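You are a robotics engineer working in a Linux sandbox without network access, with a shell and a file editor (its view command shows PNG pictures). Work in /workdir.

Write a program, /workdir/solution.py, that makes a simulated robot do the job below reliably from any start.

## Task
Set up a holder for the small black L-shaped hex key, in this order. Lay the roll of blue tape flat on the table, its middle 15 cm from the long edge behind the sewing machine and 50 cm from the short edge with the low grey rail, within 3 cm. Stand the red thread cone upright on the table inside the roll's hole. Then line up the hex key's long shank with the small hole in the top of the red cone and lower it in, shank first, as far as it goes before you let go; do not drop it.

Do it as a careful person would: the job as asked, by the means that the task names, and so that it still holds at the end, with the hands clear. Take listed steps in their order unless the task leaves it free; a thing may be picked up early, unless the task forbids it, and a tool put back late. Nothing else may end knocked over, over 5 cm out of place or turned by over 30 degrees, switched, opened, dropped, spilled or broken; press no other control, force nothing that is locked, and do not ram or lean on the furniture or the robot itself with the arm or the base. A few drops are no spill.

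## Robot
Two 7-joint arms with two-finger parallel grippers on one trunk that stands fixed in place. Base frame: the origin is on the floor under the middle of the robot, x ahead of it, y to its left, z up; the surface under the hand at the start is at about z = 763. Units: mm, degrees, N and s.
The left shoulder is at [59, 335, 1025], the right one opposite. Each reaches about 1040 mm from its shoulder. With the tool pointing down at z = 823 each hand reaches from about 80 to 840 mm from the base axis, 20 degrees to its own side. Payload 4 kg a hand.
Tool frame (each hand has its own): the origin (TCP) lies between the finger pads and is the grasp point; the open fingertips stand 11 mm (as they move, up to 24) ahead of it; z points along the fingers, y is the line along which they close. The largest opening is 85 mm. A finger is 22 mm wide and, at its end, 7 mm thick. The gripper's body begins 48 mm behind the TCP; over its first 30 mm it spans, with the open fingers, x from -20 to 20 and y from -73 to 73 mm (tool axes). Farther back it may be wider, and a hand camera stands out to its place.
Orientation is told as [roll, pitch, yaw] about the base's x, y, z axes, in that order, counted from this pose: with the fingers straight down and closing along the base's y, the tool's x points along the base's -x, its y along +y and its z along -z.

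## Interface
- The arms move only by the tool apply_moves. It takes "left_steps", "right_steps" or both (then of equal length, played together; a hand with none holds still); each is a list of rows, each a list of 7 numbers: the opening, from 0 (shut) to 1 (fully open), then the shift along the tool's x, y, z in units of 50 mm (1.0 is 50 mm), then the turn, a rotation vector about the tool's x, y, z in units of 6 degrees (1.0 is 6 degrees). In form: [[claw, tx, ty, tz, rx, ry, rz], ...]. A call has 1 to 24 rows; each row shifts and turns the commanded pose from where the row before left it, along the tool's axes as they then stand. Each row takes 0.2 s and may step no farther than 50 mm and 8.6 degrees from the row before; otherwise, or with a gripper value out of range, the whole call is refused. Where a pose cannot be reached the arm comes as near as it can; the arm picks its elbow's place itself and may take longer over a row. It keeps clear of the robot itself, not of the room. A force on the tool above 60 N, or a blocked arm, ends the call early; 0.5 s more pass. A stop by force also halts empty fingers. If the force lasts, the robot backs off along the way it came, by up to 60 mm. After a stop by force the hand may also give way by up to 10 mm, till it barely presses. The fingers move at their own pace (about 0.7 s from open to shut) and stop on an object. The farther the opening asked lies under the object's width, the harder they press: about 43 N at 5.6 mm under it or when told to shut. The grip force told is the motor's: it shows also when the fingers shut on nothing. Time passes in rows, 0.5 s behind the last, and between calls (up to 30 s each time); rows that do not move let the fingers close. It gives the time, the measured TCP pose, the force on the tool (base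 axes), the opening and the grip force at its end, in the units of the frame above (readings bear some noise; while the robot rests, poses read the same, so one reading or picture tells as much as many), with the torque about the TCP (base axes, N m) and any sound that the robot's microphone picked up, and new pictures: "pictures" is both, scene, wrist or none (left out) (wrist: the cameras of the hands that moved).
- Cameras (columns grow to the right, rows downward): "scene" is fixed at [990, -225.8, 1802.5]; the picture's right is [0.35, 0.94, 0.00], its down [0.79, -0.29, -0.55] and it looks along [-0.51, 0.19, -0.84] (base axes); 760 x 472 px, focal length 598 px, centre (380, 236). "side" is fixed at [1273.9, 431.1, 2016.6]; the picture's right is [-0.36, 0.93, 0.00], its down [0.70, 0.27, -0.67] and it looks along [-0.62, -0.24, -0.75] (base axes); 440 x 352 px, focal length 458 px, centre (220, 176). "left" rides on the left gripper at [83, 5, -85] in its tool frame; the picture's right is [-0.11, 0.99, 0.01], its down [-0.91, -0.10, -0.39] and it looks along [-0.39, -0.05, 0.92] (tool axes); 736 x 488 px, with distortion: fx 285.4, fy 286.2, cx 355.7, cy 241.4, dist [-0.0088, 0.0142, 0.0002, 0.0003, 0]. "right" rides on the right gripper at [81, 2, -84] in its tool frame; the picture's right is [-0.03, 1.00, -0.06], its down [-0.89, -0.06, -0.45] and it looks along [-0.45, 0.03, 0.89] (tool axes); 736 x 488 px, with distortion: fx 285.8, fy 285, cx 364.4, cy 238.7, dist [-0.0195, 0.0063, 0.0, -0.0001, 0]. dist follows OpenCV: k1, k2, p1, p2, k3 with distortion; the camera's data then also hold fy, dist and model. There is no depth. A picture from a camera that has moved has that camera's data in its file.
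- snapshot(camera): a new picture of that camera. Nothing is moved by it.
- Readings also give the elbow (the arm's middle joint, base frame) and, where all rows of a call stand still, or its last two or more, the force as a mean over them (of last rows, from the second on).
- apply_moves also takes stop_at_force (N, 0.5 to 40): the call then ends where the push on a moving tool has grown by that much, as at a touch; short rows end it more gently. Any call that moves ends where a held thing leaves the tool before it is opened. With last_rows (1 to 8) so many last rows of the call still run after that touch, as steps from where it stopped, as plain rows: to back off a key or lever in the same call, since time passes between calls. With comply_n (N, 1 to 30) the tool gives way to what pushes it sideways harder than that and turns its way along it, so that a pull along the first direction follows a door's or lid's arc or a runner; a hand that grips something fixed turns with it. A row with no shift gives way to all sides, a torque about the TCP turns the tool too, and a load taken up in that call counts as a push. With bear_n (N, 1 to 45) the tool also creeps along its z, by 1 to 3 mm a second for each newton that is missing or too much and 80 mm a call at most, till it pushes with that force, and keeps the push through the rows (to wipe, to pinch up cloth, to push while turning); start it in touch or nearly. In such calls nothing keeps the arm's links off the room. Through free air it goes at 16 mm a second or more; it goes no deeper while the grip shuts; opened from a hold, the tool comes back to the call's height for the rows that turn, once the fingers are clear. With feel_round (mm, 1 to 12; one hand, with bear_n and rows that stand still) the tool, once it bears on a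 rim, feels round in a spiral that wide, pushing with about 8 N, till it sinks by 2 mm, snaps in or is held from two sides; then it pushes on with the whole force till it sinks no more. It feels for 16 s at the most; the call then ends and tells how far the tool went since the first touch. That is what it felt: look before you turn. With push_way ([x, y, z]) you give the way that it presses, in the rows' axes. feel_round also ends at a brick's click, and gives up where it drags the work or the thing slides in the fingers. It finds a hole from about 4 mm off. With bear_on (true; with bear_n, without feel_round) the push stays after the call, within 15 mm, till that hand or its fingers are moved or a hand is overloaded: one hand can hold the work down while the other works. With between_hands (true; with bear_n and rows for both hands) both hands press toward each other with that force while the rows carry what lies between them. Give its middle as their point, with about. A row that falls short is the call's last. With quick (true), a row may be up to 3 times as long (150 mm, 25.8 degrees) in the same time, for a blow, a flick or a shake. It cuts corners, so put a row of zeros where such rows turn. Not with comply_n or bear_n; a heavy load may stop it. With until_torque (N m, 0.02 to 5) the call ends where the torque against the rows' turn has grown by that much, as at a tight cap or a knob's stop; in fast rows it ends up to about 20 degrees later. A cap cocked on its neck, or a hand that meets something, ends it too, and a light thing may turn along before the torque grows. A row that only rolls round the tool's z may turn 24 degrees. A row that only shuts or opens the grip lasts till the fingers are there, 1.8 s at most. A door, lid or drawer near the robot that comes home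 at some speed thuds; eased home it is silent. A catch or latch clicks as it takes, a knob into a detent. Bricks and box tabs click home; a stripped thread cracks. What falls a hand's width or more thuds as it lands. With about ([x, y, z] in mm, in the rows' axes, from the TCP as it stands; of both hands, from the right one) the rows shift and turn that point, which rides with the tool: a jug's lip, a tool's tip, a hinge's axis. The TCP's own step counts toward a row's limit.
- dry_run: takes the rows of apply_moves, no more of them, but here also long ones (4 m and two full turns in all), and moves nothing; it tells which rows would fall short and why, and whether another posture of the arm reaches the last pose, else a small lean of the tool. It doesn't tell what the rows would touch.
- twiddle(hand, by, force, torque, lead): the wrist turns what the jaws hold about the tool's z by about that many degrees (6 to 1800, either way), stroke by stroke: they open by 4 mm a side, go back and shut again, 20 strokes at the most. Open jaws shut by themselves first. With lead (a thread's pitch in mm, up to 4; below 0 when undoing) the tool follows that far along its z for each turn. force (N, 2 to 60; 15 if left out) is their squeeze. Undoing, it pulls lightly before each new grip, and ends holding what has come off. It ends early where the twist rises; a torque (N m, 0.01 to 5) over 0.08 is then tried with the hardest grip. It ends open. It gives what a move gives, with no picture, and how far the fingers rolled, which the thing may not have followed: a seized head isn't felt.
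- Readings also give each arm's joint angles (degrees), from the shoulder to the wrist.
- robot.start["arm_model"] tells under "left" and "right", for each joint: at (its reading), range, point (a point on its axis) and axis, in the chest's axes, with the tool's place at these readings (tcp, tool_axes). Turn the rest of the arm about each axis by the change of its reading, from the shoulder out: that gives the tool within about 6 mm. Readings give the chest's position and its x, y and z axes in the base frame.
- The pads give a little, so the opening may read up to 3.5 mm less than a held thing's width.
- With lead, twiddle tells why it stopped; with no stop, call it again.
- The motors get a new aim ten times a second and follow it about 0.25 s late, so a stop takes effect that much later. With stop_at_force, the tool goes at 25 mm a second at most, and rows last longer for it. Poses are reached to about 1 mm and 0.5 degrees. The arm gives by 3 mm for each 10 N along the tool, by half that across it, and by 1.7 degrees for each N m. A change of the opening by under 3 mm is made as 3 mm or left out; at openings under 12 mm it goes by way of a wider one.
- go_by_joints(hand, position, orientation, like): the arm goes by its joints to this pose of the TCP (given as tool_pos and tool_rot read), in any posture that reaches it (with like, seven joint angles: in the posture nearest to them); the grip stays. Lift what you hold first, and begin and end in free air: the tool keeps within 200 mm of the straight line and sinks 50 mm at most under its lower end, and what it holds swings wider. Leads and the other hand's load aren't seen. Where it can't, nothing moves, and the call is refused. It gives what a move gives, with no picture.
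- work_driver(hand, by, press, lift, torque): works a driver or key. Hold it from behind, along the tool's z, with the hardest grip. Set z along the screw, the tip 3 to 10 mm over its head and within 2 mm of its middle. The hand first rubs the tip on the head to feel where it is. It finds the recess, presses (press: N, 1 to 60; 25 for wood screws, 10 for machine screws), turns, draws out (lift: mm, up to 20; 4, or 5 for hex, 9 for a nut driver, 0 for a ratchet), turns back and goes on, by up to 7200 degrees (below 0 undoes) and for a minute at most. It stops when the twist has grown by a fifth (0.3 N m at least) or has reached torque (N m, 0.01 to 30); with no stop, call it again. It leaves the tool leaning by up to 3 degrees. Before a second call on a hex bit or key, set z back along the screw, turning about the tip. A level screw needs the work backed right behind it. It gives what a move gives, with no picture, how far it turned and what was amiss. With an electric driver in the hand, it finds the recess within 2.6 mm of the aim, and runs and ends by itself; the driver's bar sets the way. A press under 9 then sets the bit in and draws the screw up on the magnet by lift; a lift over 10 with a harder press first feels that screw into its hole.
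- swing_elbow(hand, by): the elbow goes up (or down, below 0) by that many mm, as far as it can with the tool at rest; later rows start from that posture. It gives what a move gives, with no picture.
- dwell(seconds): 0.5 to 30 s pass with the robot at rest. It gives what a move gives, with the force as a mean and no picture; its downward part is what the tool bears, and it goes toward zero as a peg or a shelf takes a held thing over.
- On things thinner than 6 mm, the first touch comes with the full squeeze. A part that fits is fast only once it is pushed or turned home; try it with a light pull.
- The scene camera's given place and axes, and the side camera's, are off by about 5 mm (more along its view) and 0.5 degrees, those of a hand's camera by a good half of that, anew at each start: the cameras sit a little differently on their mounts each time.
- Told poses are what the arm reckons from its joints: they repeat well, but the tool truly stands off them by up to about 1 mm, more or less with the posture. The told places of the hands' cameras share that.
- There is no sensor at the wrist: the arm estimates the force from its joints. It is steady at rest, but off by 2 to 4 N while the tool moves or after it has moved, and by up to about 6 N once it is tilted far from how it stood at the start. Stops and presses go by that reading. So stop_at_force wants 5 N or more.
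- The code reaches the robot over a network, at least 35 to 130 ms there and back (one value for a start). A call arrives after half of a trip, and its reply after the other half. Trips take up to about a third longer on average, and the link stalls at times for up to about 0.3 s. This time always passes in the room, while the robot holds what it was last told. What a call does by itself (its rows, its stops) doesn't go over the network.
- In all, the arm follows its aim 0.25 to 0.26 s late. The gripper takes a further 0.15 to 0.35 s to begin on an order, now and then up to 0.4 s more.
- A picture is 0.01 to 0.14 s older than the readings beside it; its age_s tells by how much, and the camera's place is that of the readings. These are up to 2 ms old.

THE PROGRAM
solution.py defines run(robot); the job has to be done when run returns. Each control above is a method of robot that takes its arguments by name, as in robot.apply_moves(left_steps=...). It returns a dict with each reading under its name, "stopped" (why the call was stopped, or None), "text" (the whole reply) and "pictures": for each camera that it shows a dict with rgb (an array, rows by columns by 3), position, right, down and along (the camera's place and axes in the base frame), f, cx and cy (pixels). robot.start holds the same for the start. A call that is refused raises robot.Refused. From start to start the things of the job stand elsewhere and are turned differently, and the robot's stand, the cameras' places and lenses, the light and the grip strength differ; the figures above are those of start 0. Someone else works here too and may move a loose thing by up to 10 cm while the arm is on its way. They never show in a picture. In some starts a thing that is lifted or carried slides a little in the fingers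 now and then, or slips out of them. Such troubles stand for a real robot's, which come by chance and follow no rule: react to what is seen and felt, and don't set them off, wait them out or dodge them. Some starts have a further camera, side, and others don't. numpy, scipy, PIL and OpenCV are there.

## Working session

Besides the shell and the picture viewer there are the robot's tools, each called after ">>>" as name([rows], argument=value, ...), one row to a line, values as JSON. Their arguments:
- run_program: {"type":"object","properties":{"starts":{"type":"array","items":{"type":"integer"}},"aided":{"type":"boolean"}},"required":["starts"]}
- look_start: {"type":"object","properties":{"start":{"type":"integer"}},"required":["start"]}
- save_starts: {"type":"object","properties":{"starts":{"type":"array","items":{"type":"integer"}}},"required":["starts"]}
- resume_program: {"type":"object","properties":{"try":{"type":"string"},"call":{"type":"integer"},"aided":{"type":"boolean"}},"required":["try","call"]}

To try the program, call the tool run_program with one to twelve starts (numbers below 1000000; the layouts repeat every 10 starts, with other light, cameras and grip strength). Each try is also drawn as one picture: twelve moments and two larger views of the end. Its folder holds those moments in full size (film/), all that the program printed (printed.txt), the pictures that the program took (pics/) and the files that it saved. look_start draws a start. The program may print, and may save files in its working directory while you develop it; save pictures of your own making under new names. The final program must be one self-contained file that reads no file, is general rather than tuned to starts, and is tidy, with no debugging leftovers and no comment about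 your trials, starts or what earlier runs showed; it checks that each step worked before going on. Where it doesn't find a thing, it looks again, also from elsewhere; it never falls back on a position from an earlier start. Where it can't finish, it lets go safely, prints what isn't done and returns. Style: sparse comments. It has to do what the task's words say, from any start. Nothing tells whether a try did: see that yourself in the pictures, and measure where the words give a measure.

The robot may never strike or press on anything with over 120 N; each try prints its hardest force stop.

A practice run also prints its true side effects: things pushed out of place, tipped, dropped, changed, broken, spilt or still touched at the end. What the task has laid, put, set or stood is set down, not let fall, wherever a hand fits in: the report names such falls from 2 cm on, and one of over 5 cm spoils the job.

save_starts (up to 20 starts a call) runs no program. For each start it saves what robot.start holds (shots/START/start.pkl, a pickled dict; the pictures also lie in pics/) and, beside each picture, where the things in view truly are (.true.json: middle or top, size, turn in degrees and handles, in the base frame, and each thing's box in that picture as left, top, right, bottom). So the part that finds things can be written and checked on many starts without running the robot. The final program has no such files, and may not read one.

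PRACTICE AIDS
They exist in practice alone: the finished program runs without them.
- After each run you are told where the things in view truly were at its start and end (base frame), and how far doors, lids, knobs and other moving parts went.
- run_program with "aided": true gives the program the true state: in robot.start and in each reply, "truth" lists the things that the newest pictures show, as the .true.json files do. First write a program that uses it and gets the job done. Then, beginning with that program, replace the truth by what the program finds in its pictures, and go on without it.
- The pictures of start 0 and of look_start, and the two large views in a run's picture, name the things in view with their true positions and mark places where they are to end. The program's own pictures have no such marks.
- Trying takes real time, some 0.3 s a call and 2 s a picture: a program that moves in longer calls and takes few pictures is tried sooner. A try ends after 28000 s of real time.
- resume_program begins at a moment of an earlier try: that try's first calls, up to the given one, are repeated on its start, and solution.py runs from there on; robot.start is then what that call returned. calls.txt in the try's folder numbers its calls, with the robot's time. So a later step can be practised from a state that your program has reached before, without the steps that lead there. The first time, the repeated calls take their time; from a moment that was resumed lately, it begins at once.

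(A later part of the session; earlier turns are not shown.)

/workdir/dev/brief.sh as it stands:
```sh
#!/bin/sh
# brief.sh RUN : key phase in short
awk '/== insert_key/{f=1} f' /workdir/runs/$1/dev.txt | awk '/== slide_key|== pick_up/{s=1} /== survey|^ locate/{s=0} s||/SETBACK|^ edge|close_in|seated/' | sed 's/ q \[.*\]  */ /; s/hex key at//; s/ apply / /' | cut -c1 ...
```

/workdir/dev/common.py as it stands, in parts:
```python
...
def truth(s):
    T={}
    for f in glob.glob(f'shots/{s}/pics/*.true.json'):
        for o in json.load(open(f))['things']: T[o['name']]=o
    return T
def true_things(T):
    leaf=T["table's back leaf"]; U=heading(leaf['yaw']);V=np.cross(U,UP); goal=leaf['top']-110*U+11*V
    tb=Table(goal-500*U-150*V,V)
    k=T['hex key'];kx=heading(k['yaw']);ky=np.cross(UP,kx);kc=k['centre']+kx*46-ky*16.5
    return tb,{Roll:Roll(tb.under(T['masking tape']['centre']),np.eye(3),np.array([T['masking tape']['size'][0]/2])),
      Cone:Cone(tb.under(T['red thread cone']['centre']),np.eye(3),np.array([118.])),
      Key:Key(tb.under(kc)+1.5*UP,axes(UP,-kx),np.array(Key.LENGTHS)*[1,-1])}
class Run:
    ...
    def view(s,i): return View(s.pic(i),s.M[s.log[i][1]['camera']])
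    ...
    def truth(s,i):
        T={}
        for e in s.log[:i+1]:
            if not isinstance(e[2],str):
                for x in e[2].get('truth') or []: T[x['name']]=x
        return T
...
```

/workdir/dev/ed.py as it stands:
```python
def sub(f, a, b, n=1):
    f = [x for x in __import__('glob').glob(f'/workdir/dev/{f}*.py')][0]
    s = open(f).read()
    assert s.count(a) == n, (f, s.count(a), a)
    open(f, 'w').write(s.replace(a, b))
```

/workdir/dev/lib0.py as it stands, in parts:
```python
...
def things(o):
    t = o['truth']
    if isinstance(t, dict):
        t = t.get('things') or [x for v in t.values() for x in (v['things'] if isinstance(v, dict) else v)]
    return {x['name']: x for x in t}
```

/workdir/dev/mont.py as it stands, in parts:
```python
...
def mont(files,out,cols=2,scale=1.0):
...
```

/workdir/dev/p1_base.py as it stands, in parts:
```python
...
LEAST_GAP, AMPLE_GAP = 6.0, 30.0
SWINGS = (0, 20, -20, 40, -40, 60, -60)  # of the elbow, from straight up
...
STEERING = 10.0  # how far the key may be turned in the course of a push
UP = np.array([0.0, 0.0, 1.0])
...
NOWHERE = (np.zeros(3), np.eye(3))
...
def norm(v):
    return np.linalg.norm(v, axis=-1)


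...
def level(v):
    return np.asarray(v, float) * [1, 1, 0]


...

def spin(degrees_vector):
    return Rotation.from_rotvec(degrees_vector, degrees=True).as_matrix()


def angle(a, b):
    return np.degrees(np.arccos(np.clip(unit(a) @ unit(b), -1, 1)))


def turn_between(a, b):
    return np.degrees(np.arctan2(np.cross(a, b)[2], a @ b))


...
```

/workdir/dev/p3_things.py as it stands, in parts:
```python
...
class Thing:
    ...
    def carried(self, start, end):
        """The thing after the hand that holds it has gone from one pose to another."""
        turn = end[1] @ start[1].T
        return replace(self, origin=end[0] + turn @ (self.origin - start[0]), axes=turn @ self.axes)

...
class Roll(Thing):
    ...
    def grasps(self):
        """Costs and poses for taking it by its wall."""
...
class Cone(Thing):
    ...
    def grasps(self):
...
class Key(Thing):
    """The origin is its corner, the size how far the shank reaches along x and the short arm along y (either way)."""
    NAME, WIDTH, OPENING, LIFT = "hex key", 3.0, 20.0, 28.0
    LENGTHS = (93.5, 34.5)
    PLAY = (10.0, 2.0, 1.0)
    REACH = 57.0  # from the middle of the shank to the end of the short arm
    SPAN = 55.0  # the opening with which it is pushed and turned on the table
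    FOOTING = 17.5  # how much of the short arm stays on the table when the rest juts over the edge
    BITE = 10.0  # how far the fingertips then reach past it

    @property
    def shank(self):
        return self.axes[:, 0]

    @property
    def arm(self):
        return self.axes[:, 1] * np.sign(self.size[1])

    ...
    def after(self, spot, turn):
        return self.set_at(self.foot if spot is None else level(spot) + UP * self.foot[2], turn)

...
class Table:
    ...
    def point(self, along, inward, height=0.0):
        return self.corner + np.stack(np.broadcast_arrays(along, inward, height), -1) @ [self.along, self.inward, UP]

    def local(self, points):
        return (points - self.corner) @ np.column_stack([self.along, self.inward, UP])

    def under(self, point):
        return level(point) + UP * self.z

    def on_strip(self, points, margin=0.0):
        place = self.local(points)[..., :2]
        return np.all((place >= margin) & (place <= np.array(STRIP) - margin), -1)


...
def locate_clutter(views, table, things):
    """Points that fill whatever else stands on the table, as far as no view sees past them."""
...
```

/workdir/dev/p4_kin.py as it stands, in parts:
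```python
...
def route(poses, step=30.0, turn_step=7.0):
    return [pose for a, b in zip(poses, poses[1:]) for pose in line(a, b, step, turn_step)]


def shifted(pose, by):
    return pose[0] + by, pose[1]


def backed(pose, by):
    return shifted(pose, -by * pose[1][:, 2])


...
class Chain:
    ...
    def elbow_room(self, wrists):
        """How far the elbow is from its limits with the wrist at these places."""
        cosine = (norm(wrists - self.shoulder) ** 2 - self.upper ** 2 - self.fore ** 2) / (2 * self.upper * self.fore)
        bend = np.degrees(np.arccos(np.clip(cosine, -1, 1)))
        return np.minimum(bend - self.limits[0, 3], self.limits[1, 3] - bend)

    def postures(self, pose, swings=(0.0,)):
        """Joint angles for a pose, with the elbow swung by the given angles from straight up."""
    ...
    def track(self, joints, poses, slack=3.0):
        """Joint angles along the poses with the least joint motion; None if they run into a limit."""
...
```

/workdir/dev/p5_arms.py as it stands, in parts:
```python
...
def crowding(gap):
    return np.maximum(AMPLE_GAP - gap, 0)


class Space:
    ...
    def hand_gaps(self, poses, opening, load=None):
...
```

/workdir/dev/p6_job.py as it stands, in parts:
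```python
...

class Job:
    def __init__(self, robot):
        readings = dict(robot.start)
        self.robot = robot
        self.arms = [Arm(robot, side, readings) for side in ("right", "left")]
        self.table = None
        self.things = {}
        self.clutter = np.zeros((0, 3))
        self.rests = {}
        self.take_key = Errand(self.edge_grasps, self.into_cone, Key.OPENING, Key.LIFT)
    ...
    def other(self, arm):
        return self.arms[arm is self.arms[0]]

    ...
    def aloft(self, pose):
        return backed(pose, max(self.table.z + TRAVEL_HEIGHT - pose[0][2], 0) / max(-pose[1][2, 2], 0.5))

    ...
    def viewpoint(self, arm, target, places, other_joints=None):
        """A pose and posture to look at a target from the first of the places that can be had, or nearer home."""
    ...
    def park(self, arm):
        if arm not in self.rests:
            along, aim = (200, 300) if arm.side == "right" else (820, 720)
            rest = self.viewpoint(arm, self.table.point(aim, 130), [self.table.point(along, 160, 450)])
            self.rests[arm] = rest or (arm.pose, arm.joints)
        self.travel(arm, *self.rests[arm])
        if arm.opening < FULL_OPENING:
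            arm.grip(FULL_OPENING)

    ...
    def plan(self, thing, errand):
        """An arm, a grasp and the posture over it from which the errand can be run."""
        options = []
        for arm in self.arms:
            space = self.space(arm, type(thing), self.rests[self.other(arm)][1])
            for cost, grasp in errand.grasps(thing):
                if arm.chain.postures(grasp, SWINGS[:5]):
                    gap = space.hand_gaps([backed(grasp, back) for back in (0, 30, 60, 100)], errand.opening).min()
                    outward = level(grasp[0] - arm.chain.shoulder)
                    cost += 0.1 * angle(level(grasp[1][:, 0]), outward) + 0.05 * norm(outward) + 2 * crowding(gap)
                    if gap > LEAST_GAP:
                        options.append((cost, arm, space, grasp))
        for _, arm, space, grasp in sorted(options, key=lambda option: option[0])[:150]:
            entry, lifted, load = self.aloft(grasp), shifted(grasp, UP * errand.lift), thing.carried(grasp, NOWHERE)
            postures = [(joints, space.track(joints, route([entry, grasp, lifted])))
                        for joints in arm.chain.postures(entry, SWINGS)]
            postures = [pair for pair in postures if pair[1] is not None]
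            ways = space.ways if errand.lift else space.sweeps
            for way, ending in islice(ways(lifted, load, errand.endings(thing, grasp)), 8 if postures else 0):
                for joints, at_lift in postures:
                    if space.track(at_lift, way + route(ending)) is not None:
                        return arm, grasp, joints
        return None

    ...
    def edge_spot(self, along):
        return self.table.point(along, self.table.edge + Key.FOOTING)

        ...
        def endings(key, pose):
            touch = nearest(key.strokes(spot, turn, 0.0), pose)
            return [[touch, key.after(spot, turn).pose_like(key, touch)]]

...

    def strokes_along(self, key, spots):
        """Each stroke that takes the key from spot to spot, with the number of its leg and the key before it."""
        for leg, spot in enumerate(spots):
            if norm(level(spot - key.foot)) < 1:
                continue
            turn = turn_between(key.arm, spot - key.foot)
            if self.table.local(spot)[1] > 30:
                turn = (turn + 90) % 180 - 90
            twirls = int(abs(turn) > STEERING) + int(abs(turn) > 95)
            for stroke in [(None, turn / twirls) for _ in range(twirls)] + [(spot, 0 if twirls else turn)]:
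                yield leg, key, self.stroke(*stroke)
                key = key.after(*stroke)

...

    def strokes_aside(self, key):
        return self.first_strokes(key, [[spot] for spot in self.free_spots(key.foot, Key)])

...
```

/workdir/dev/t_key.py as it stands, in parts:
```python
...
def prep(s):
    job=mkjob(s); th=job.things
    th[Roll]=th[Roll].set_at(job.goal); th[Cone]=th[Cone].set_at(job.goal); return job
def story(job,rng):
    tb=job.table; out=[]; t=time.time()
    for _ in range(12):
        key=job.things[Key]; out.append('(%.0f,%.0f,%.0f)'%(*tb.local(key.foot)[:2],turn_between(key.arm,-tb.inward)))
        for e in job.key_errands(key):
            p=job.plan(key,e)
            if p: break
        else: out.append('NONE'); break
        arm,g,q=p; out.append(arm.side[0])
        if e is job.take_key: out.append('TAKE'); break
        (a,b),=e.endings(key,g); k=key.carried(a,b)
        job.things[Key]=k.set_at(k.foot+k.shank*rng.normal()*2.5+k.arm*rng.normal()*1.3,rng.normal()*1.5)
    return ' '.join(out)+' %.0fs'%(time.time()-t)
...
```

```bash
cd /workdir && cat dev/t_plan.py; sed -i 's/slide_key/sweep_key/' dev/brief.sh; (OMP_NUM_THREADS=1 python dev/t_key.py 2 0 1 2 3 4 > /tmp/a.txt & OMP_NUM_THREADS=1 python dev/t_key.py 2 5 6 7 8 9 > /tmp/b.txt; wait; cat /tmp/a.txt /tmp/b.txt)
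```

```text
exec(open('dev/common.py').read())
class R: pass
def mkjob(s):
    r=R(); r.start=start(s); job=Job(r)
    job.table,job.things=true_things(truth(s))
    def travel(arm,pose,joints): arm.readings[arm.side+'_joint angles']=joints
    job.travel=travel
    for a in job.arms: job.park(a)
    job.clutter=locate_clutter([a.first_view for a in job.arms],job.table,job.things.values())
    return job
def show(job,name,thing,grasps,endings):
    t=time.time(); p=job.plan(thing,grasps,endings); t=time.time()-t
    if not p: print('   ',name,'NONE %.1fs'%t); return None
    arm,g,q=p; sp=job.space(arm,type(thing),job.rests[job.other(arm)][1]); lifted=shifted(g,UP*thing.LIFT); q1=sp.track(q,route([job.aloft(g),g,lifted])); load=thing.carried(g,NOWHERE)
    for way,end in sp.ways(lifted,load,endings(thing,g)):
        q2=sp.track(q1,way+route(end))
        if q2 is not None: break
    B=np.column_stack([job.table.along,job.table.inward,UP]); P=np.array([w[0] for w in way])
    print('   ',name,arm.side,'%.1fs'%t,'x',(g[1][:,0]@B).round(1),'-> x',(end[-1][1][:,0]@B).round(1),'z',(end[-1][1][:,2]@B).round(1),'len %.0f/%.0f maxh %.0f gap %.0f'%(norm(np.diff(P,axis=0)).sum(),norm(P[0]-P[-1]),P[:,2].max()-g[0][2],sp.hand_gaps(way,load.WIDTH,load).min()),q1.round(),q2.round(),flush=True)
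    return p
if __name__=='__main__':
  for s in (map(int,sys.argv[1:]) if sys.argv[1:] else range(10)):
    job=mkjob(s); th=job.things
    print(s,'rests',[(job.table.local(p[0]).round(),q.round()) for p,q in job.rests.values()],len(job.clutter))
    show(job,'roll',th[Roll],th[Roll].grasps(),partial(job.onto,[job.goal]))
    th[Roll]=th[Roll].set_at(job.goal)
    show(job,'cone',th[Cone],th[Cone].grasps(),partial(job.onto,[job.goal]))
    th[Cone]=th[Cone].set_at(job.goal)
    show(job,'key ',th[Key],th[Key].arm_grasps(),job.into_cone) or show(job,'keyaside',th[Key],th[Key].grasps(),job.aside)
0 (456,271,-152) r (457,271,-89) r (201,260,-88) r (329,268,-87) r (326,267,-172) r (354,49,-169) r (355,47,-84) r (354,46,0) r (351,18,-1) r TAKE 15s
0 (456,271,28) r (456,273,102) r (200,218,101) r (198,216,55) r (441,51,55) r (439,51,-1) r (443,19,-2) r (446,16,-0) r TAKE 12s
1 (266,41,-79) r (265,40,-0) r (268,16,-1) r TAKE 2s
1 (266,41,101) r (265,39,50) r (266,39,-1) r (264,18,1) r TAKE 2s
2 (379,97,-167) r (381,89,-173) r (374,52,177) r (375,53,88) l (376,52,0) r (377,19,-1) r TAKE 5s
2 (379,97,13) r (379,96,1) r (379,19,-1) l TAKE 7s
3 (270,80,121) r (265,77,60) r (266,78,0) r (271,18,1) r TAKE 2s
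3 (270,80,-59) r (278,80,1) r (278,18,2) r TAKE 3s
4 (323,278,-40) NONE 12s
4 (323,278,140) NONE 18s
5 (185,62,-86) r (282,58,-91) r (281,56,-0) r (282,19,-1) r TAKE 4s
5 (185,62,94) r (361,54,88) r (358,52,-0) r (354,18,2) r TAKE 4s
6 (353,235,-147) r (321,303,-149) r (321,304,-165) r (372,123,-165) r (401,61,-154) r (399,61,175) r (403,52,-178) l (401,52,-88) r (403,52,-0) r (407,20,-1) r TAKE 22s
6 (353,235,33) r (351,233,2) r (361,100,3) r (362,99,59) r (439,50,57) l (439,51,-3) r (438,18,-1) l TAKE 12s
7 (302,127,-112) r (302,127,-56) r (304,128,1) r (304,16,1) r TAKE 3s
7 (302,127,68) r (280,138,59) r (379,71,56) r (381,73,3) r (377,64,6) r (376,19,-0) r TAKE 3s
8 (318,97,149) r (340,141,151) r (342,147,151) r (344,149,74) r (340,148,0) r (338,16,1) r TAKE 12s
8 (318,97,-31) r (318,96,-111) r (461,52,-108) r (162,99,-100) r (360,60,-101) r (462,49,-98) l (463,53,-49) r (463,49,-103) l (466,47,-48) l (463,45,1) r (460,19,-0) r TAKE 12s
9 (188,89,-63) r (268,128,-61) r (267,126,1) r (266,17,1) l TAKE 13s
9 (188,89,117) r (185,87,79) r (443,49,81) r (199,61,85) r (442,49,88) r (250,56,85) r (439,50,87) r (251,57,89) r (439,51,91) r (307,49,90) r (441,50,90) r (240,59,86) r 16s
```

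View /workdir/shots/4/pics/000_scene.png

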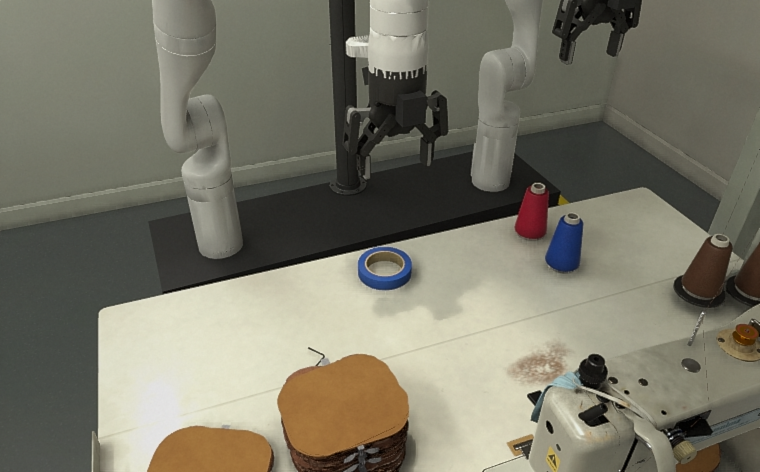

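```bash
cd /workdir && cat > /tmp/e.py <<'EOF'
exec(open('dev/ed.py').read())
def cut(f,a,b,new):
    f=[x for x in __import__('glob').glob(f'/workdir/dev/{f}*.py')][0]
    s=open(f).read(); i=s.index(a); j=s.index(b,i); open(f,'w').write(s[:i]+new+s[j:])
cut('p6','    def strokes_along(','    def strokes_aside(','''    def course_turns(self, key, courses):
        """How far the key has to be turned for each leg to go broadside; toward the edge, short arm first."""
        facing, turns = bearing(key.arm), []
        for leg, spot in zip(np.diff(courses, axis=1).swapaxes(0, 1), courses.swapaxes(0, 1)[1:]):
            half = np.where(self.table.local(spot)[:, 1] > Key.TURNING_ROOM, 90, 180)
            turns.append(((bearing(leg) - facing + half) % (2 * half) - half) * (norm(leg) > 1))
            facing = facing + turns[-1]
        return np.transpose(turns)

    def course_costs(self, key, courses):
        """Rough costs of pushing the key along each list of spots: for the strokes, their length and tight places."""
        legs = np.diff(courses, axis=1)
        passed = courses[:, :-1, None] + legs[:, :, None] * np.linspace(0, 1, 11)[:, None]
        others = np.concatenate([self.clutter] + [t.points for t in self.things.values() if not isinstance(t, Key)])
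        room = cKDTree(others[::3, :2]).query(passed[..., :2], distance_upper_bound=100)[0] - Key.REACH
        reach = np.max([arm.chain.elbow_room(passed + UP * (arm.chain.hand + 20)) for arm in self.arms], 0)
        tight = 0.3 * crowding(np.minimum(room, 3 * reach)) ** 2
        inland = self.table.local(courses[:, :-1])[..., 1] - Key.TURNING_ROOM
        twirl = 70 + tight[..., 0] + 2 * crowding(inland) + 1e5 * (inland < 0)
        push = 70 + 0.3 * norm(legs) + tight[..., 1:].max(-1)
        return (twirls_for(self.course_turns(key, courses)) * twirl + (norm(legs) > 1) * push).sum(1)

    def strokes_along(self, key, course):
        """Each stroke that takes the key from spot to spot, with the number of its leg and the key before it."""
        for leg, turn in enumerate(self.course_turns(key, course[None])[0]):
            if norm(course[leg + 1] - course[leg]) > 1:
                twirls = [(None, turn / twirls_for(turn)) for _ in range(twirls_for(turn))]
                for stroke in [*twirls, (course[leg + 1], 0 if twirls else turn)]:
                    yield leg, key, self.stroke(*stroke)
                    key = key.after(*stroke)

    def first_strokes(self, key, ends):
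        """The first stroke of the best course that takes the key through one of the ends, if any is feasible."""
        here = self.table.under(key.foot)
        bends = np.concatenate([here + np.outer(np.arange(-190, 200, 20), key.arm),
                                self.table.point(*np.mgrid[80:900:40, 60:400:40]).reshape(-1, 3)])
        bends = [here, *bends[self.table.on_strip(bends, 50)]]
        courses = np.array([[here, bend, *end] for bend, end in product(bends, ends)])
        costs = self.course_costs(key, courses) if ends else np.array([np.inf])
        for _ in range(25):
            if costs.min() > 1e5:
                return
            course = courses[costs.argmin()]
            strokes = list(self.strokes_along(key, course))
            leg = next((leg for leg, lying, errand in strokes if not self.plan(lying, errand)), None)
            if leg is None:
                yield from (errand for _, _, errand in strokes[:1])
                return
            same = norm(courses[:, :, None] - course[leg:leg + 2]) < 15
            costs[(same[:, :-1, 0] & same[:, 1:, 1]).any(1)] = np.inf

''')
sub('p1','''def spin(degrees_vector):''','''def bearing(v):
    return np.degrees(np.arctan2(v[..., 1], v[..., 0]))


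def spin(degrees_vector):''')
sub('p6','''class Job:
''','''def twirls_for(turn):
    return np.digitize(abs(turn), [STEERING, 95])


class Job:
''')
sub('p3','''    FOOTING = 17.5''','''    TURNING_ROOM = 38.0  # how far from the edge it has to lie for that
    FOOTING = 17.5''')
sub('p6','''                    outward = level(grasp[0] - arm.chain.shoulder)
                    cost += 0.1 * angle(level(grasp[1][:, 0]), outward) + 0.05 * norm(outward) + 2 * crowding(gap)
''','''                    outward = level(grasp[0] - arm.chain.shoulder)
                    cost += 0.1 * angle(level(grasp[1][:, 0]), outward) + 0.05 * norm(outward) + 2 * crowding(gap)
                    cost += 2 * crowding(3 * arm.chain.elbow_room(backed(grasp, arm.chain.hand)[0]))
''')
EOF
python /tmp/e.py; cat >> dev/ed.py <<'EOF'
def cut(f,a,b,new):
    f=[x for x in __import__('glob').glob(f'/workdir/dev/{f}*.py')][0]
    s=open(f).read(); i=s.index(a); j=s.index(b,i); open(f,'w').write(s[:i]+new+s[j:])
EOF
cat > /tmp/t.py <<'EOF'
src=open('dev/t_key.py').read(); exec(src[:src.index("if __name__")])
for s in map(int,sys.argv[1:]):
  for U in (200,120,40):
    job=prep(s); tb=job.table; a=job.arms[0]
    if U==200: print(s,[tb.local(x.chain.shoulder).round() for x in job.arms])
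    job.rests[a]=job.viewpoint(a,tb.point(U+100,130),[tb.point(U,160,450)])
    key=job.things[Key]; row=''
    for al in range(120,700,20):
        there=key.after(job.edge_spot(al),turn_between(key.arm,-tb.inward)); p=job.plan(there,job.take_key)
        row+=p[0].side[0] if p else '.'
    print('  ',U,tb.local(job.rests[a][0][0]).round(),row,flush=True)
EOF
(OMP_NUM_THREADS=1 python /tmp/t.py 4 0 2 > /tmp/a.txt & OMP_NUM_THREADS=1 python /tmp/t.py 6 9 5 > /tmp/b.txt; wait; cat /tmp/a.txt /tmp/b.txt)
```

```text
4 [array([ 237., -139.,  267.]), array([ 896., -174.,  267.])]
   200 [218. 123. 351.] .......lll....lrrrrrrrrrrrrr.
   120 [146. 123. 353.] .......llllllllrrrrrrrrrrrrr.
   40 [ 74. 126. 354.] ....ll.llllllllrrrrrrrrrrrrr.
0 [array([ 230., -227.,  262.]), array([ 888., -169.,  262.])]
   200 [222. 118. 348.] ...........rrrrrrrrrrrrrrrrr.
   120 [149. 118. 350.] ........lllllrrrrrrrrrrrrrrr.
   40 [ 76. 121. 352.] ....lllllllllrrrrrrrrrrrrrrr.
2 [array([ 155., -155.,  268.]), array([ 815., -166.,  268.])]
   200 [212. 126. 348.] ...........rrrrrrrrrrrrrrrrrr
   120 [139. 124. 350.] ..l........rrrrrrrrrrrrrrrrrr
   40 [ 67. 124. 351.] ...........rrrrrrrrrrrrrrrrrr
6 [array([ 205., -147.,  270.]), array([ 864., -170.,  270.])]
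   200 [204. 125. 348.] .............rlrrrrrrrrrrrrr.
   120 [132. 121. 350.] .......llllllllrrrrrrrrrrrrr.
   40 [ 61. 120. 352.] ...llllllllllllrrrrrrrrrrrrr.
9 [array([ 218., -223.,  271.]), array([ 877., -188.,  271.])]
   200 [205. 109. 350.] .......lll.rrrrrrrrrrrrrrrrrr
   120 [135. 106. 352.] ....llllllllrrrrrrrrrrrrrrrrr
   40 [ 65. 106. 355.] ....llllllllrrrrrrrrrrrrrrrrr
5 [array([ 150., -228.,  264.]), array([ 810., -240.,  264.])]
   200 [213. 115. 345.] .......rrrrrrrrrrrrrrrrrrrrr.
   120 [140. 113. 347.] ...ll.lrrrrrrrrrrrrrrrrrrrrr.
   40 [ 68. 114. 349.] ..lllllrrrrrrrrrrrrrrrrrrrrr.
```

```bash
cd /workdir && python - <<'EOF'
exec(open('dev/ed.py').read())
sub('p6','(200, 300) if arm.side','(120, 260) if arm.side')
EOF
(OMP_NUM_THREADS=1 python dev/t_key.py 2 0 1 2 3 4 > /tmp/a.txt & OMP_NUM_THREADS=1 python dev/t_key.py 2 5 6 7 8 9 > /tmp/b.txt; wait; cat /tmp/a.txt /tmp/b.txt)
```

```text
0 (456,271,-152) l (456,270,120) r (239,179,112) r (237,177,30) r (302,72,30) r (308,73,2) r (310,18,0) l TAKE 16s
0 (456,271,28) r (458,272,101) r (198,223,101) r (200,225,55) r (438,48,54) r (436,49,0) r (437,17,-1) r TAKE 19s
1 (266,41,-79) r (265,40,-0) r (268,16,-1) l TAKE 2s
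1 (266,41,101) r (265,39,50) r (266,39,-1) r (264,18,1) r TAKE 2s
2 (379,97,-167) l (380,97,-83) r (386,95,-2) r (387,16,-0) r TAKE 6s
2 (379,97,13) r (379,89,7) r (378,19,-1) l TAKE 13s
3 (270,80,121) r (265,77,60) r (266,78,0) r (271,18,1) r TAKE 2s
3 (270,80,-59) r (278,80,1) r (278,18,2) r TAKE 3s
4 (323,278,-40) NONE 3s
4 (323,278,140) NONE 19s
5 (185,62,-86) r (262,68,-83) r (261,67,-0) r (262,19,-1) r TAKE 12s
5 (185,62,94) r (300,74,96) r (300,71,48) r (296,71,2) r (294,18,1) l TAKE 7s
6 (353,235,-147) r (350,237,-70) r (350,235,-2) l (349,16,-0) l TAKE 5s
6 (353,235,33) r (354,235,2) l (352,17,1) NONE 12s
7 (302,127,-112) r (302,127,-56) r (304,128,1) r (304,16,1) r TAKE 5s
7 (302,127,68) r (302,126,53) r (379,71,55) l (381,73,1) r (376,19,3) r TAKE 16s
8 (318,97,149) r (318,102,82) r (357,92,75) r (360,90,-1) r (357,17,0) r TAKE 20s
8 (318,97,-31) NONE 23s
9 (188,89,-63) r (221,108,-54) r (219,107,1) r (218,17,1) NONE 11s
9 (188,89,117) r (185,87,79) r (443,49,81) l (444,50,-2) r (443,15,1) r TAKE 24s
```

```bash
cd /workdir && cat > dev/t_why.py <<'EOF'
src=open('dev/t_key.py').read(); exec(src[:src.index("if __name__")])
from collections import Counter
def why(job,thing,errand):
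    out=[]
    for arm in job.arms:
        space=job.space(arm,type(thing),job.rests[job.other(arm)][1])
        for cost,grasp in errand.grasps(thing):
            t=arm.side[0]+':'
            if not arm.chain.postures(grasp,SWINGS[:5]): out.append(t+'reach'); continue
            gap=space.hand_gaps([backed(grasp,b) for b in (0,30,60,100)],errand.opening).min()
            if gap<=LEAST_GAP: out.append(t+'gap%.0f'%gap); continue
            entry,lifted,load=job.aloft(grasp),shifted(grasp,UP*errand.lift),thing.carried(grasp,NOWHERE)
            P=arm.chain.postures(entry,SWINGS)
            P1=[q for q in P if arm.chain.track(q,route([entry,grasp,lifted]),8) is not None]
            P2=[x for x in (space.track(q,route([entry,grasp,lifted])) for q in P) if x is not None]
            W=list(islice((space.ways if errand.lift else space.sweeps)(lifted,load,errand.endings(thing,grasp)),8))
            k=sum(arm.chain.track(q,w+route(e),8) is not None for w,e in W for q in P2)
            ok=sum(space.track(q,w+route(e)) is not None for w,e in W for q in P2)
            out.append(t+'P%d/%d/%d W%d kin%d ok%d'%(len(P),len(P1),len(P2),len(W),k,ok))
    return ' | '.join(out)
if __name__=='__main__':
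  for a in sys.argv[1:]:
    s=abs(int(a)); job=prep(s); tb=job.table
    if a[0]=='-': job.things[Key]=replace(job.things[Key],size=job.things[Key].size*[1,-1])
    pl=job.plan
    def plan(t,e):
        p=pl(t,e)
        if not p and e.grasps(t):
            to=''
            if not e.lift:
                (x,y),=e.endings(t,e.grasps(t)[0][1]); k=t.carried(x,y); to='->(%.0f,%.0f,%.0f)'%(*tb.local(k.foot)[:2],turn_between(k.arm,-tb.inward))
            print('   ',a,'(%.0f,%.0f,%.0f)'%(*tb.local(t.foot)[:2],turn_between(t.arm,-tb.inward)),to,why(job,t,e),flush=True)
        return p
    job.plan=plan
    print(story(job,np.random.default_rng(s)))
EOF
(OMP_NUM_THREADS=1 python dev/t_why.py 4 9 > /tmp/a.txt & OMP_NUM_THREADS=1 python dev/t_why.py -6 -8 > /tmp/b.txt; wait; cat /tmp/a.txt /tmp/b.txt | cut -c1-170 | awk 'NR%2==0 || /NONE|TAKE/')
```

```text
    4 (323,278,-40) ->(300,250,-39) r:gap1 | r:gap-28 | l:reach | l:reach
    4 (323,278,-40) ->(226,163,-40) r:gap1 | r:gap-28 | l:reach | l:reach
    4 (323,278,-40) ->(239,178,-40) r:gap1 | r:gap-28 | l:reach | l:reach
    4 (323,278,-40) ->(200,140,-42) r:gap1 | r:gap-28 | l:reach | l:reach
    4 (323,278,-40) ->(323,278,-6) r:gap-5 | r:gap-5 | l:reach | l:reach
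    4 (323,278,-40) ->(323,278,9) r:gap-5 | r:gap-5 | l:reach | l:reach
    4 (323,278,-40) ->(323,278,-1) r:gap-5 | r:gap-5 | l:reach | l:reach
    4 (323,278,-40) ->(252,194,-40) r:gap1 | r:gap-28 | l:reach | l:reach
    4 (323,278,-40) ->(323,278,-7) r:gap-5 | r:gap-5 | l:reach | l:reach
    4 (323,278,-40) ->(265,209,-40) r:gap1 | r:gap-28 | l:reach | l:reach
    4 (323,278,-40) ->(323,278,-8) r:gap-5 | r:gap-5 | l:reach | l:reach
    4 (323,278,-40) ->(323,278,6) r:gap-5 | r:gap-5 | l:reach | l:reach
(323,278,-40) NONE 4s
    9 (180,18,0)  r:reach | r:reach | l:P0/0/0 W8 kin0 ok0 | l:P0/0/0 W8 kin0 ok0
    9 (120,18,0)  r:reach | r:reach | l:reach | l:reach
    9 (218,17,1)  r:reach | r:reach | l:P13/13/9 W8 kin11 ok0 | l:P13/13/9 W8 kin21 ok0
(188,89,-63) r (221,108,-54) r (219,107,1) r (218,17,1) NONE 19s
    -6 (300,18,0)  r:reach | r:reach | l:P13/13/7 W6 kin16 ok0 | l:P13/13/7 W7 kin11 ok0
(353,235,33) r (355,233,4) l (355,16,-2) l (361,48,-9) l (363,17,2) l TAKE 19s
    -8 (280,17,0)  r:reach | r:reach | l:P13/13/7 W7 kin13 ok0 | l:P13/13/7 W7 kin9 ok0
    -8 (260,17,0)  r:reach | r:reach | l:gap4 | l:P13/13/0 W7 kin0 ok0
    -8 (240,17,0)  r:reach | r:reach | l:gap-0 | l:P13/13/0 W7 kin0 ok0
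    -8 (220,17,0)  r:reach | r:reach | l:gap-0 | l:P0/0/0 W7 kin0 ok0
    -8 (200,17,0)  r:reach | r:reach | l:gap4 | l:P0/0/0 W7 kin0 ok0
    -8 (180,17,0)  r:reach | r:reach | l:reach | l:reach
    -8 (160,17,0)  r:reach | r:reach | l:reach | l:reach
    -8 (120,17,0)  r:reach | r:reach | l:reach | l:reach
    -8 (293,54,-91) ->(460,50,-91) r:P13/3/1 W1 kin1 ok0 | r:P13/3/1 W1 kin1 ok0 | l:gap-1 | l:gap-9
    -8 (460,50,84) ->(460,50,-0) r:gap-9 | r:P10/10/6 W0 kin0 ok0 | l:gap-9 | l:P13/13/9 W0 kin0 ok0
    -8 (360,60,85) ->(480,50,85) r:P12/8/4 W0 kin0 ok0 | r:P12/8/4 W0 kin0 ok0 | l:P11/10/6 W0 kin0 ok0 | l:P11/10/6 W0 kin0 ok0
    -8 (293,54,-91) ->(520,50,-91) r:reach | r:reach | l:gap-1 | l:gap-9
    -8 (318,97,-73) ->(200,60,-73) r:P12/10/8 W1 kin0 ok0 | r:P12/10/8 W1 kin0 ok0 | l:P13/12/8 W0 kin0 ok0 | l:P13/12/8 W0 kin0 ok0
    -8 (360,60,86) ->(520,50,86) r:P12/8/4 W0 kin0 ok0 | r:P12/8/4 W0 kin0 ok0 | l:P11/10/6 W0 kin0 ok0 | l:P11/10/6 W0 kin0 ok0
    -8 (320,60,87) ->(520,50,87) r:P12/9/7 W0 kin0 ok0 | r:P12/9/7 W0 kin0 ok0 | l:P11/10/6 W0 kin0 ok0 | l:gap3
    -8 (293,54,-91) ->(500,50,-91) r:reach | r:reach | l:gap-1 | l:gap-9
    -8 (160,220,52) ->(480,50,62) r:P12/10/10 W0 kin0 ok0 | r:P12/10/10 W0 kin0 ok0 | l:reach | l:reach
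    -8 (200,180,65) ->(480,50,65) r:P13/11/11 W0 kin0 ok0 | r:P13/11/11 W0 kin0 ok0 | l:reach | l:reach
    -8 (400,60,-95) ->(520,50,-95) r:P12/8/4 W0 kin0 ok0 | r:P12/8/4 W0 kin0 ok0 | l:P12/11/7 W0 kin0 ok0 | l:P12/11/7 W0 kin0 ok0
    -8 (240,180,62) ->(480,50,62) r:P13/11/11 W0 kin0 ok0 | r:P13/11/11 W0 kin0 ok0 | l:reach | l:reach
    -8 (280,180,57) ->(480,50,57) r:P13/11/11 W0 kin0 ok0 | r:P13/11/11 W0 kin0 ok0 | l:P0/0/0 W0 kin0 ok0 | l:P0/0/0 W0 kin0 ok0
(318,97,-31) NONE 50s
```

```bash
cd /workdir && cat > /tmp/t.py <<'EOF'
src=open('dev/t_key.py').read(); exec(src[:src.index("if __name__")])
from scipy.cluster.hierarchy import fclusterdata
for s in range(10):
    job=prep(s); tb=job.table; c=tb.local(job.clutter); c=c[c[:,2]<5]
    lab=fclusterdata(c,25,'distance') if len(c) else []
    print(s,[tb.local(x.chain.shoulder).round()[:2] for x in job.arms],[(c[lab==k].min(0)[:2],c[lab==k].max(0)[:2]) for k in set(lab)])
    print('     ',[(n,tb.local(np.array(o['centre']))[:2].round()) for n,o in truth(s).items() if 'centre' in o and tb.local(np.array(o['centre']))[1]<520])
EOF
python /tmp/t.py | sed 's/array//g; s/  */ /g'
```

```text
0 [([ 230., -227.]), ([ 888., -169.])] [(([ 40., 320.]), ([410., 470.])), (([830., 140.]), ([900., 200.])), (([1010., 300.]), ([1200., 380.]))]
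 [('masking tape', ([713., 245.])), ('red thread cone', ([620., 76.])), ('hex key', ([450., 286.])), ('blue thread cone', ([862., 170.]))]
1 [([-129., -82.]), ([ 337., -548.])] [(([ 50., 330.]), ([240., 470.])), (([900., 190.]), ([1030., 290.]))]
 [('masking tape', ([537., 165.])), ('red thread cone', ([783., 57.])), ('hex key', ([249., 39.]))]
2 [([ 155., -155.]), ([ 815., -166.])] [(([ 40., 320.]), ([410., 470.])), (([840., 130.]), ([910., 190.]))]
 [('masking tape', ([698., 251.])), ('red thread cone', ([759., 105.])), ('hex key', ([377., 113.])), ('blue thread cone', ([870., 158.])), ('brown patch', ([338., 428.])), ('tied bundle of patches', ([341., 425.]))]
3 [([ 153., -438.]), ([ 813., -415.])] [(([ 50., 330.]), ([240., 470.])), (([850., 160.]), ([930., 250.]))]
 [('masking tape', ([656., 253.])), ('red thread cone', ([623., 50.])), ('hex key', ([285., 88.])), ('blue thread cone', ([871., 180.]))]
4 [([ 237., -139.]), ([ 896., -174.])] [(([830., 140.]), ([910., 200.])), (([ 40., 320.]), ([420., 470.]))]
 [('masking tape', ([526., 79.])), ('red thread cone', ([861., 63.])), ('hex key', ([311., 266.])), ('brown patch', ([338., 428.])), ('tied bundle of patches', ([341., 424.])), ('blue thread cone', ([865., 176.])), ('brown thread cone', ([1042., 348.]))]
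5 [([ 150., -228.]), ([ 810., -240.])] [(([840., 140.]), ([930., 220.])), (([ 50., 330.]), ([420., 470.]))]
 [('masking tape', ([530., 123.])), ('red thread cone', ([765., 266.])), ('hex key', ([169., 62.])), ('brown patch', ([337., 427.])), ('tied bundle of patches', ([340., 424.])), ('blue thread cone', ([870., 175.]))]
6 [([ 205., -147.]), ([ 864., -170.])] [(([ 40., 330.]), ([430., 470.])), (([840., 130.]), ([900., 200.])), (([1020., 300.]), ([1100., 340.])), (([1140., 300.]), ([1180., 340.]))]
 [('masking tape', ([565., 119.])), ('red thread cone', ([704., 228.])), ('hex key', ([345., 249.])), ('brown patch', ([337., 428.])), ('tied bundle of patches', ([341., 424.])), ('blue thread cone', ([870., 164.]))]
7 [([ 143., -212.]), ([ 803., -200.])] [(([850., 140.]), ([930., 210.])), (([ 40., 330.]), ([400., 470.]))]
 [('masking tape', ([533., 186.])), ('red thread cone', ([664., 43.])), ('hex key', ([287., 134.])), ('blue thread cone', ([880., 178.])), ('brown patch', ([338., 428.])), ('tied bundle of patches', ([337., 423.]))]
8 [([ 175., -174.]), ([ 834., -197.])] [(([820., 140.]), ([870., 190.])), (([ 30., 320.]), ([420., 470.]))]
 [('masking tape', ([727., 117.])), ('red thread cone', ([605., 141.])), ('hex key', ([328., 111.])), ('blue thread cone', ([860., 168.])), ('brown patch', ([333., 421.])), ('tied bundle of patches', ([337., 421.])), ('brown thread cone', ([1038., 355.]))]
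9 [([ 218., -223.]), ([ 877., -188.])] [(([ 50., 330.]), ([420., 470.]))]
 [('masking tape', ([524., 234.])), ('red thread cone', ([751., 147.])), ('hex key', ([172., 82.])), ('blue thread cone', ([876., 160.])), ('brown thread cone', ([1132., 382.]))]
```

```bash
cd /workdir && cat > /tmp/t.py <<'EOF'
src=open('dev/t_why.py').read(); exec(src[:src.index("if __name__=='__main__':\n  for a")])
job=prep(4); tb=job.table
for n in ('brown patch','tied bundle of patches'): o=truth(4)[n]; print(n,tb.local(np.array(o['centre'])),o['size'],o['yaw']-bearing(tb.along))
r=Run('021_start4'); print(r.snaps[:8])
V=[r.view(i) for i,_ in r.snaps[2:4]]
c=tb.local(locate_clutter(V,tb,true_things(truth(4))[1].values()))
for z in range(2,120,10):
    print(z,[int(c[(abs(c[:,2]-z)<1)&(abs(c[:,0]-u)<1)][:,1].min(initial=999)) for u in range(220,460,20)])
mont([r.pic(r.snaps[2][0])['rgb'][...,::-1]],'/tmp/m.png',1,1.5)
EOF
python /tmp/t.py
```

```text
Traceback (most recent call last):
  File "/tmp/t.py", line 3, in <module>
    for n in ('brown patch','tied bundle of patches'): o=truth(4)[n]; print(n,tb.local(np.array(o['centre'])),o['size'],o['yaw']-bearing(tb.along))
                                                                                                              ~^^^^^^^^
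KeyError: 'size'
```

View /tmp/m.png

```text
The path /tmp/m.png does not exist. Please provide a valid path.
```

```bash
cd /workdir && sed -i "s/print(n,tb.local(np.array(o\['centre'\])),.*/print(n,tb.local(np.array(o['centre'])),o)/" /tmp/t.py && python /tmp/t.py
```

```text
brown patch [337.73 427.64 103.  ] {'name': 'brown patch', 'centre': [631.0, -259.0, 861.0], 'corners': [[578.0, -189.0, 861.0], [572.0, -324.0, 861.0], [684.0, -330.0, 861.0], [691.0, -194.0, 861.0]], 'top_z': 861.0, 'own_corners': [[684.0, -330.0, 861.0], [696.0, -201.0, 861.0], [578.0, -189.0, 861.0], [572.0, -324.0, 861.0]], 'lies_open': 1.0, 'box': [-32, 286, 67, 361]}
tied bundle of patches [340.57 424.49  19.  ] {'name': 'tied bundle of patches', 'centre': [628.0, -256.0, 777.0], 'size': [153.0, 149.0, 37.0], 'yaw': 90.0, 'tilt': 0, 'foot_top_z': [758.0, 795.0], 'box': [-2, 251, 114, 331]}
[(3, 'right'), (4, 'left'), (12, 'right'), (13, 'left'), (16, 'right'), (18, 'right'), (21, 'right'), (24, 'right')]
2 [359, 999, 380, 360, 349, 349, 340, 340, 340, 350, 369, 390]
12 [359, 999, 380, 360, 349, 349, 340, 340, 340, 350, 369, 400]
22 [359, 999, 380, 360, 349, 349, 340, 340, 340, 350, 369, 400]
32 [359, 999, 380, 360, 349, 349, 340, 340, 340, 350, 379, 400]
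42 [359, 999, 380, 360, 349, 349, 340, 340, 340, 359, 379, 400]
52 [359, 999, 380, 360, 349, 349, 340, 340, 340, 359, 379, 400]
62 [359, 999, 380, 360, 349, 349, 340, 340, 340, 359, 379, 400]
72 [359, 999, 380, 360, 360, 349, 340, 340, 340, 359, 379, 409]
82 [359, 999, 380, 360, 360, 349, 349, 340, 340, 359, 379, 429]
92 [359, 999, 380, 360, 360, 349, 349, 340, 340, 359, 379, 429]
102 [359, 999, 380, 360, 360, 349, 349, 340, 340, 359, 379, 429]
112 [369, 999, 380, 360, 360, 349, 349, 340, 340, 359, 399, 429]
```

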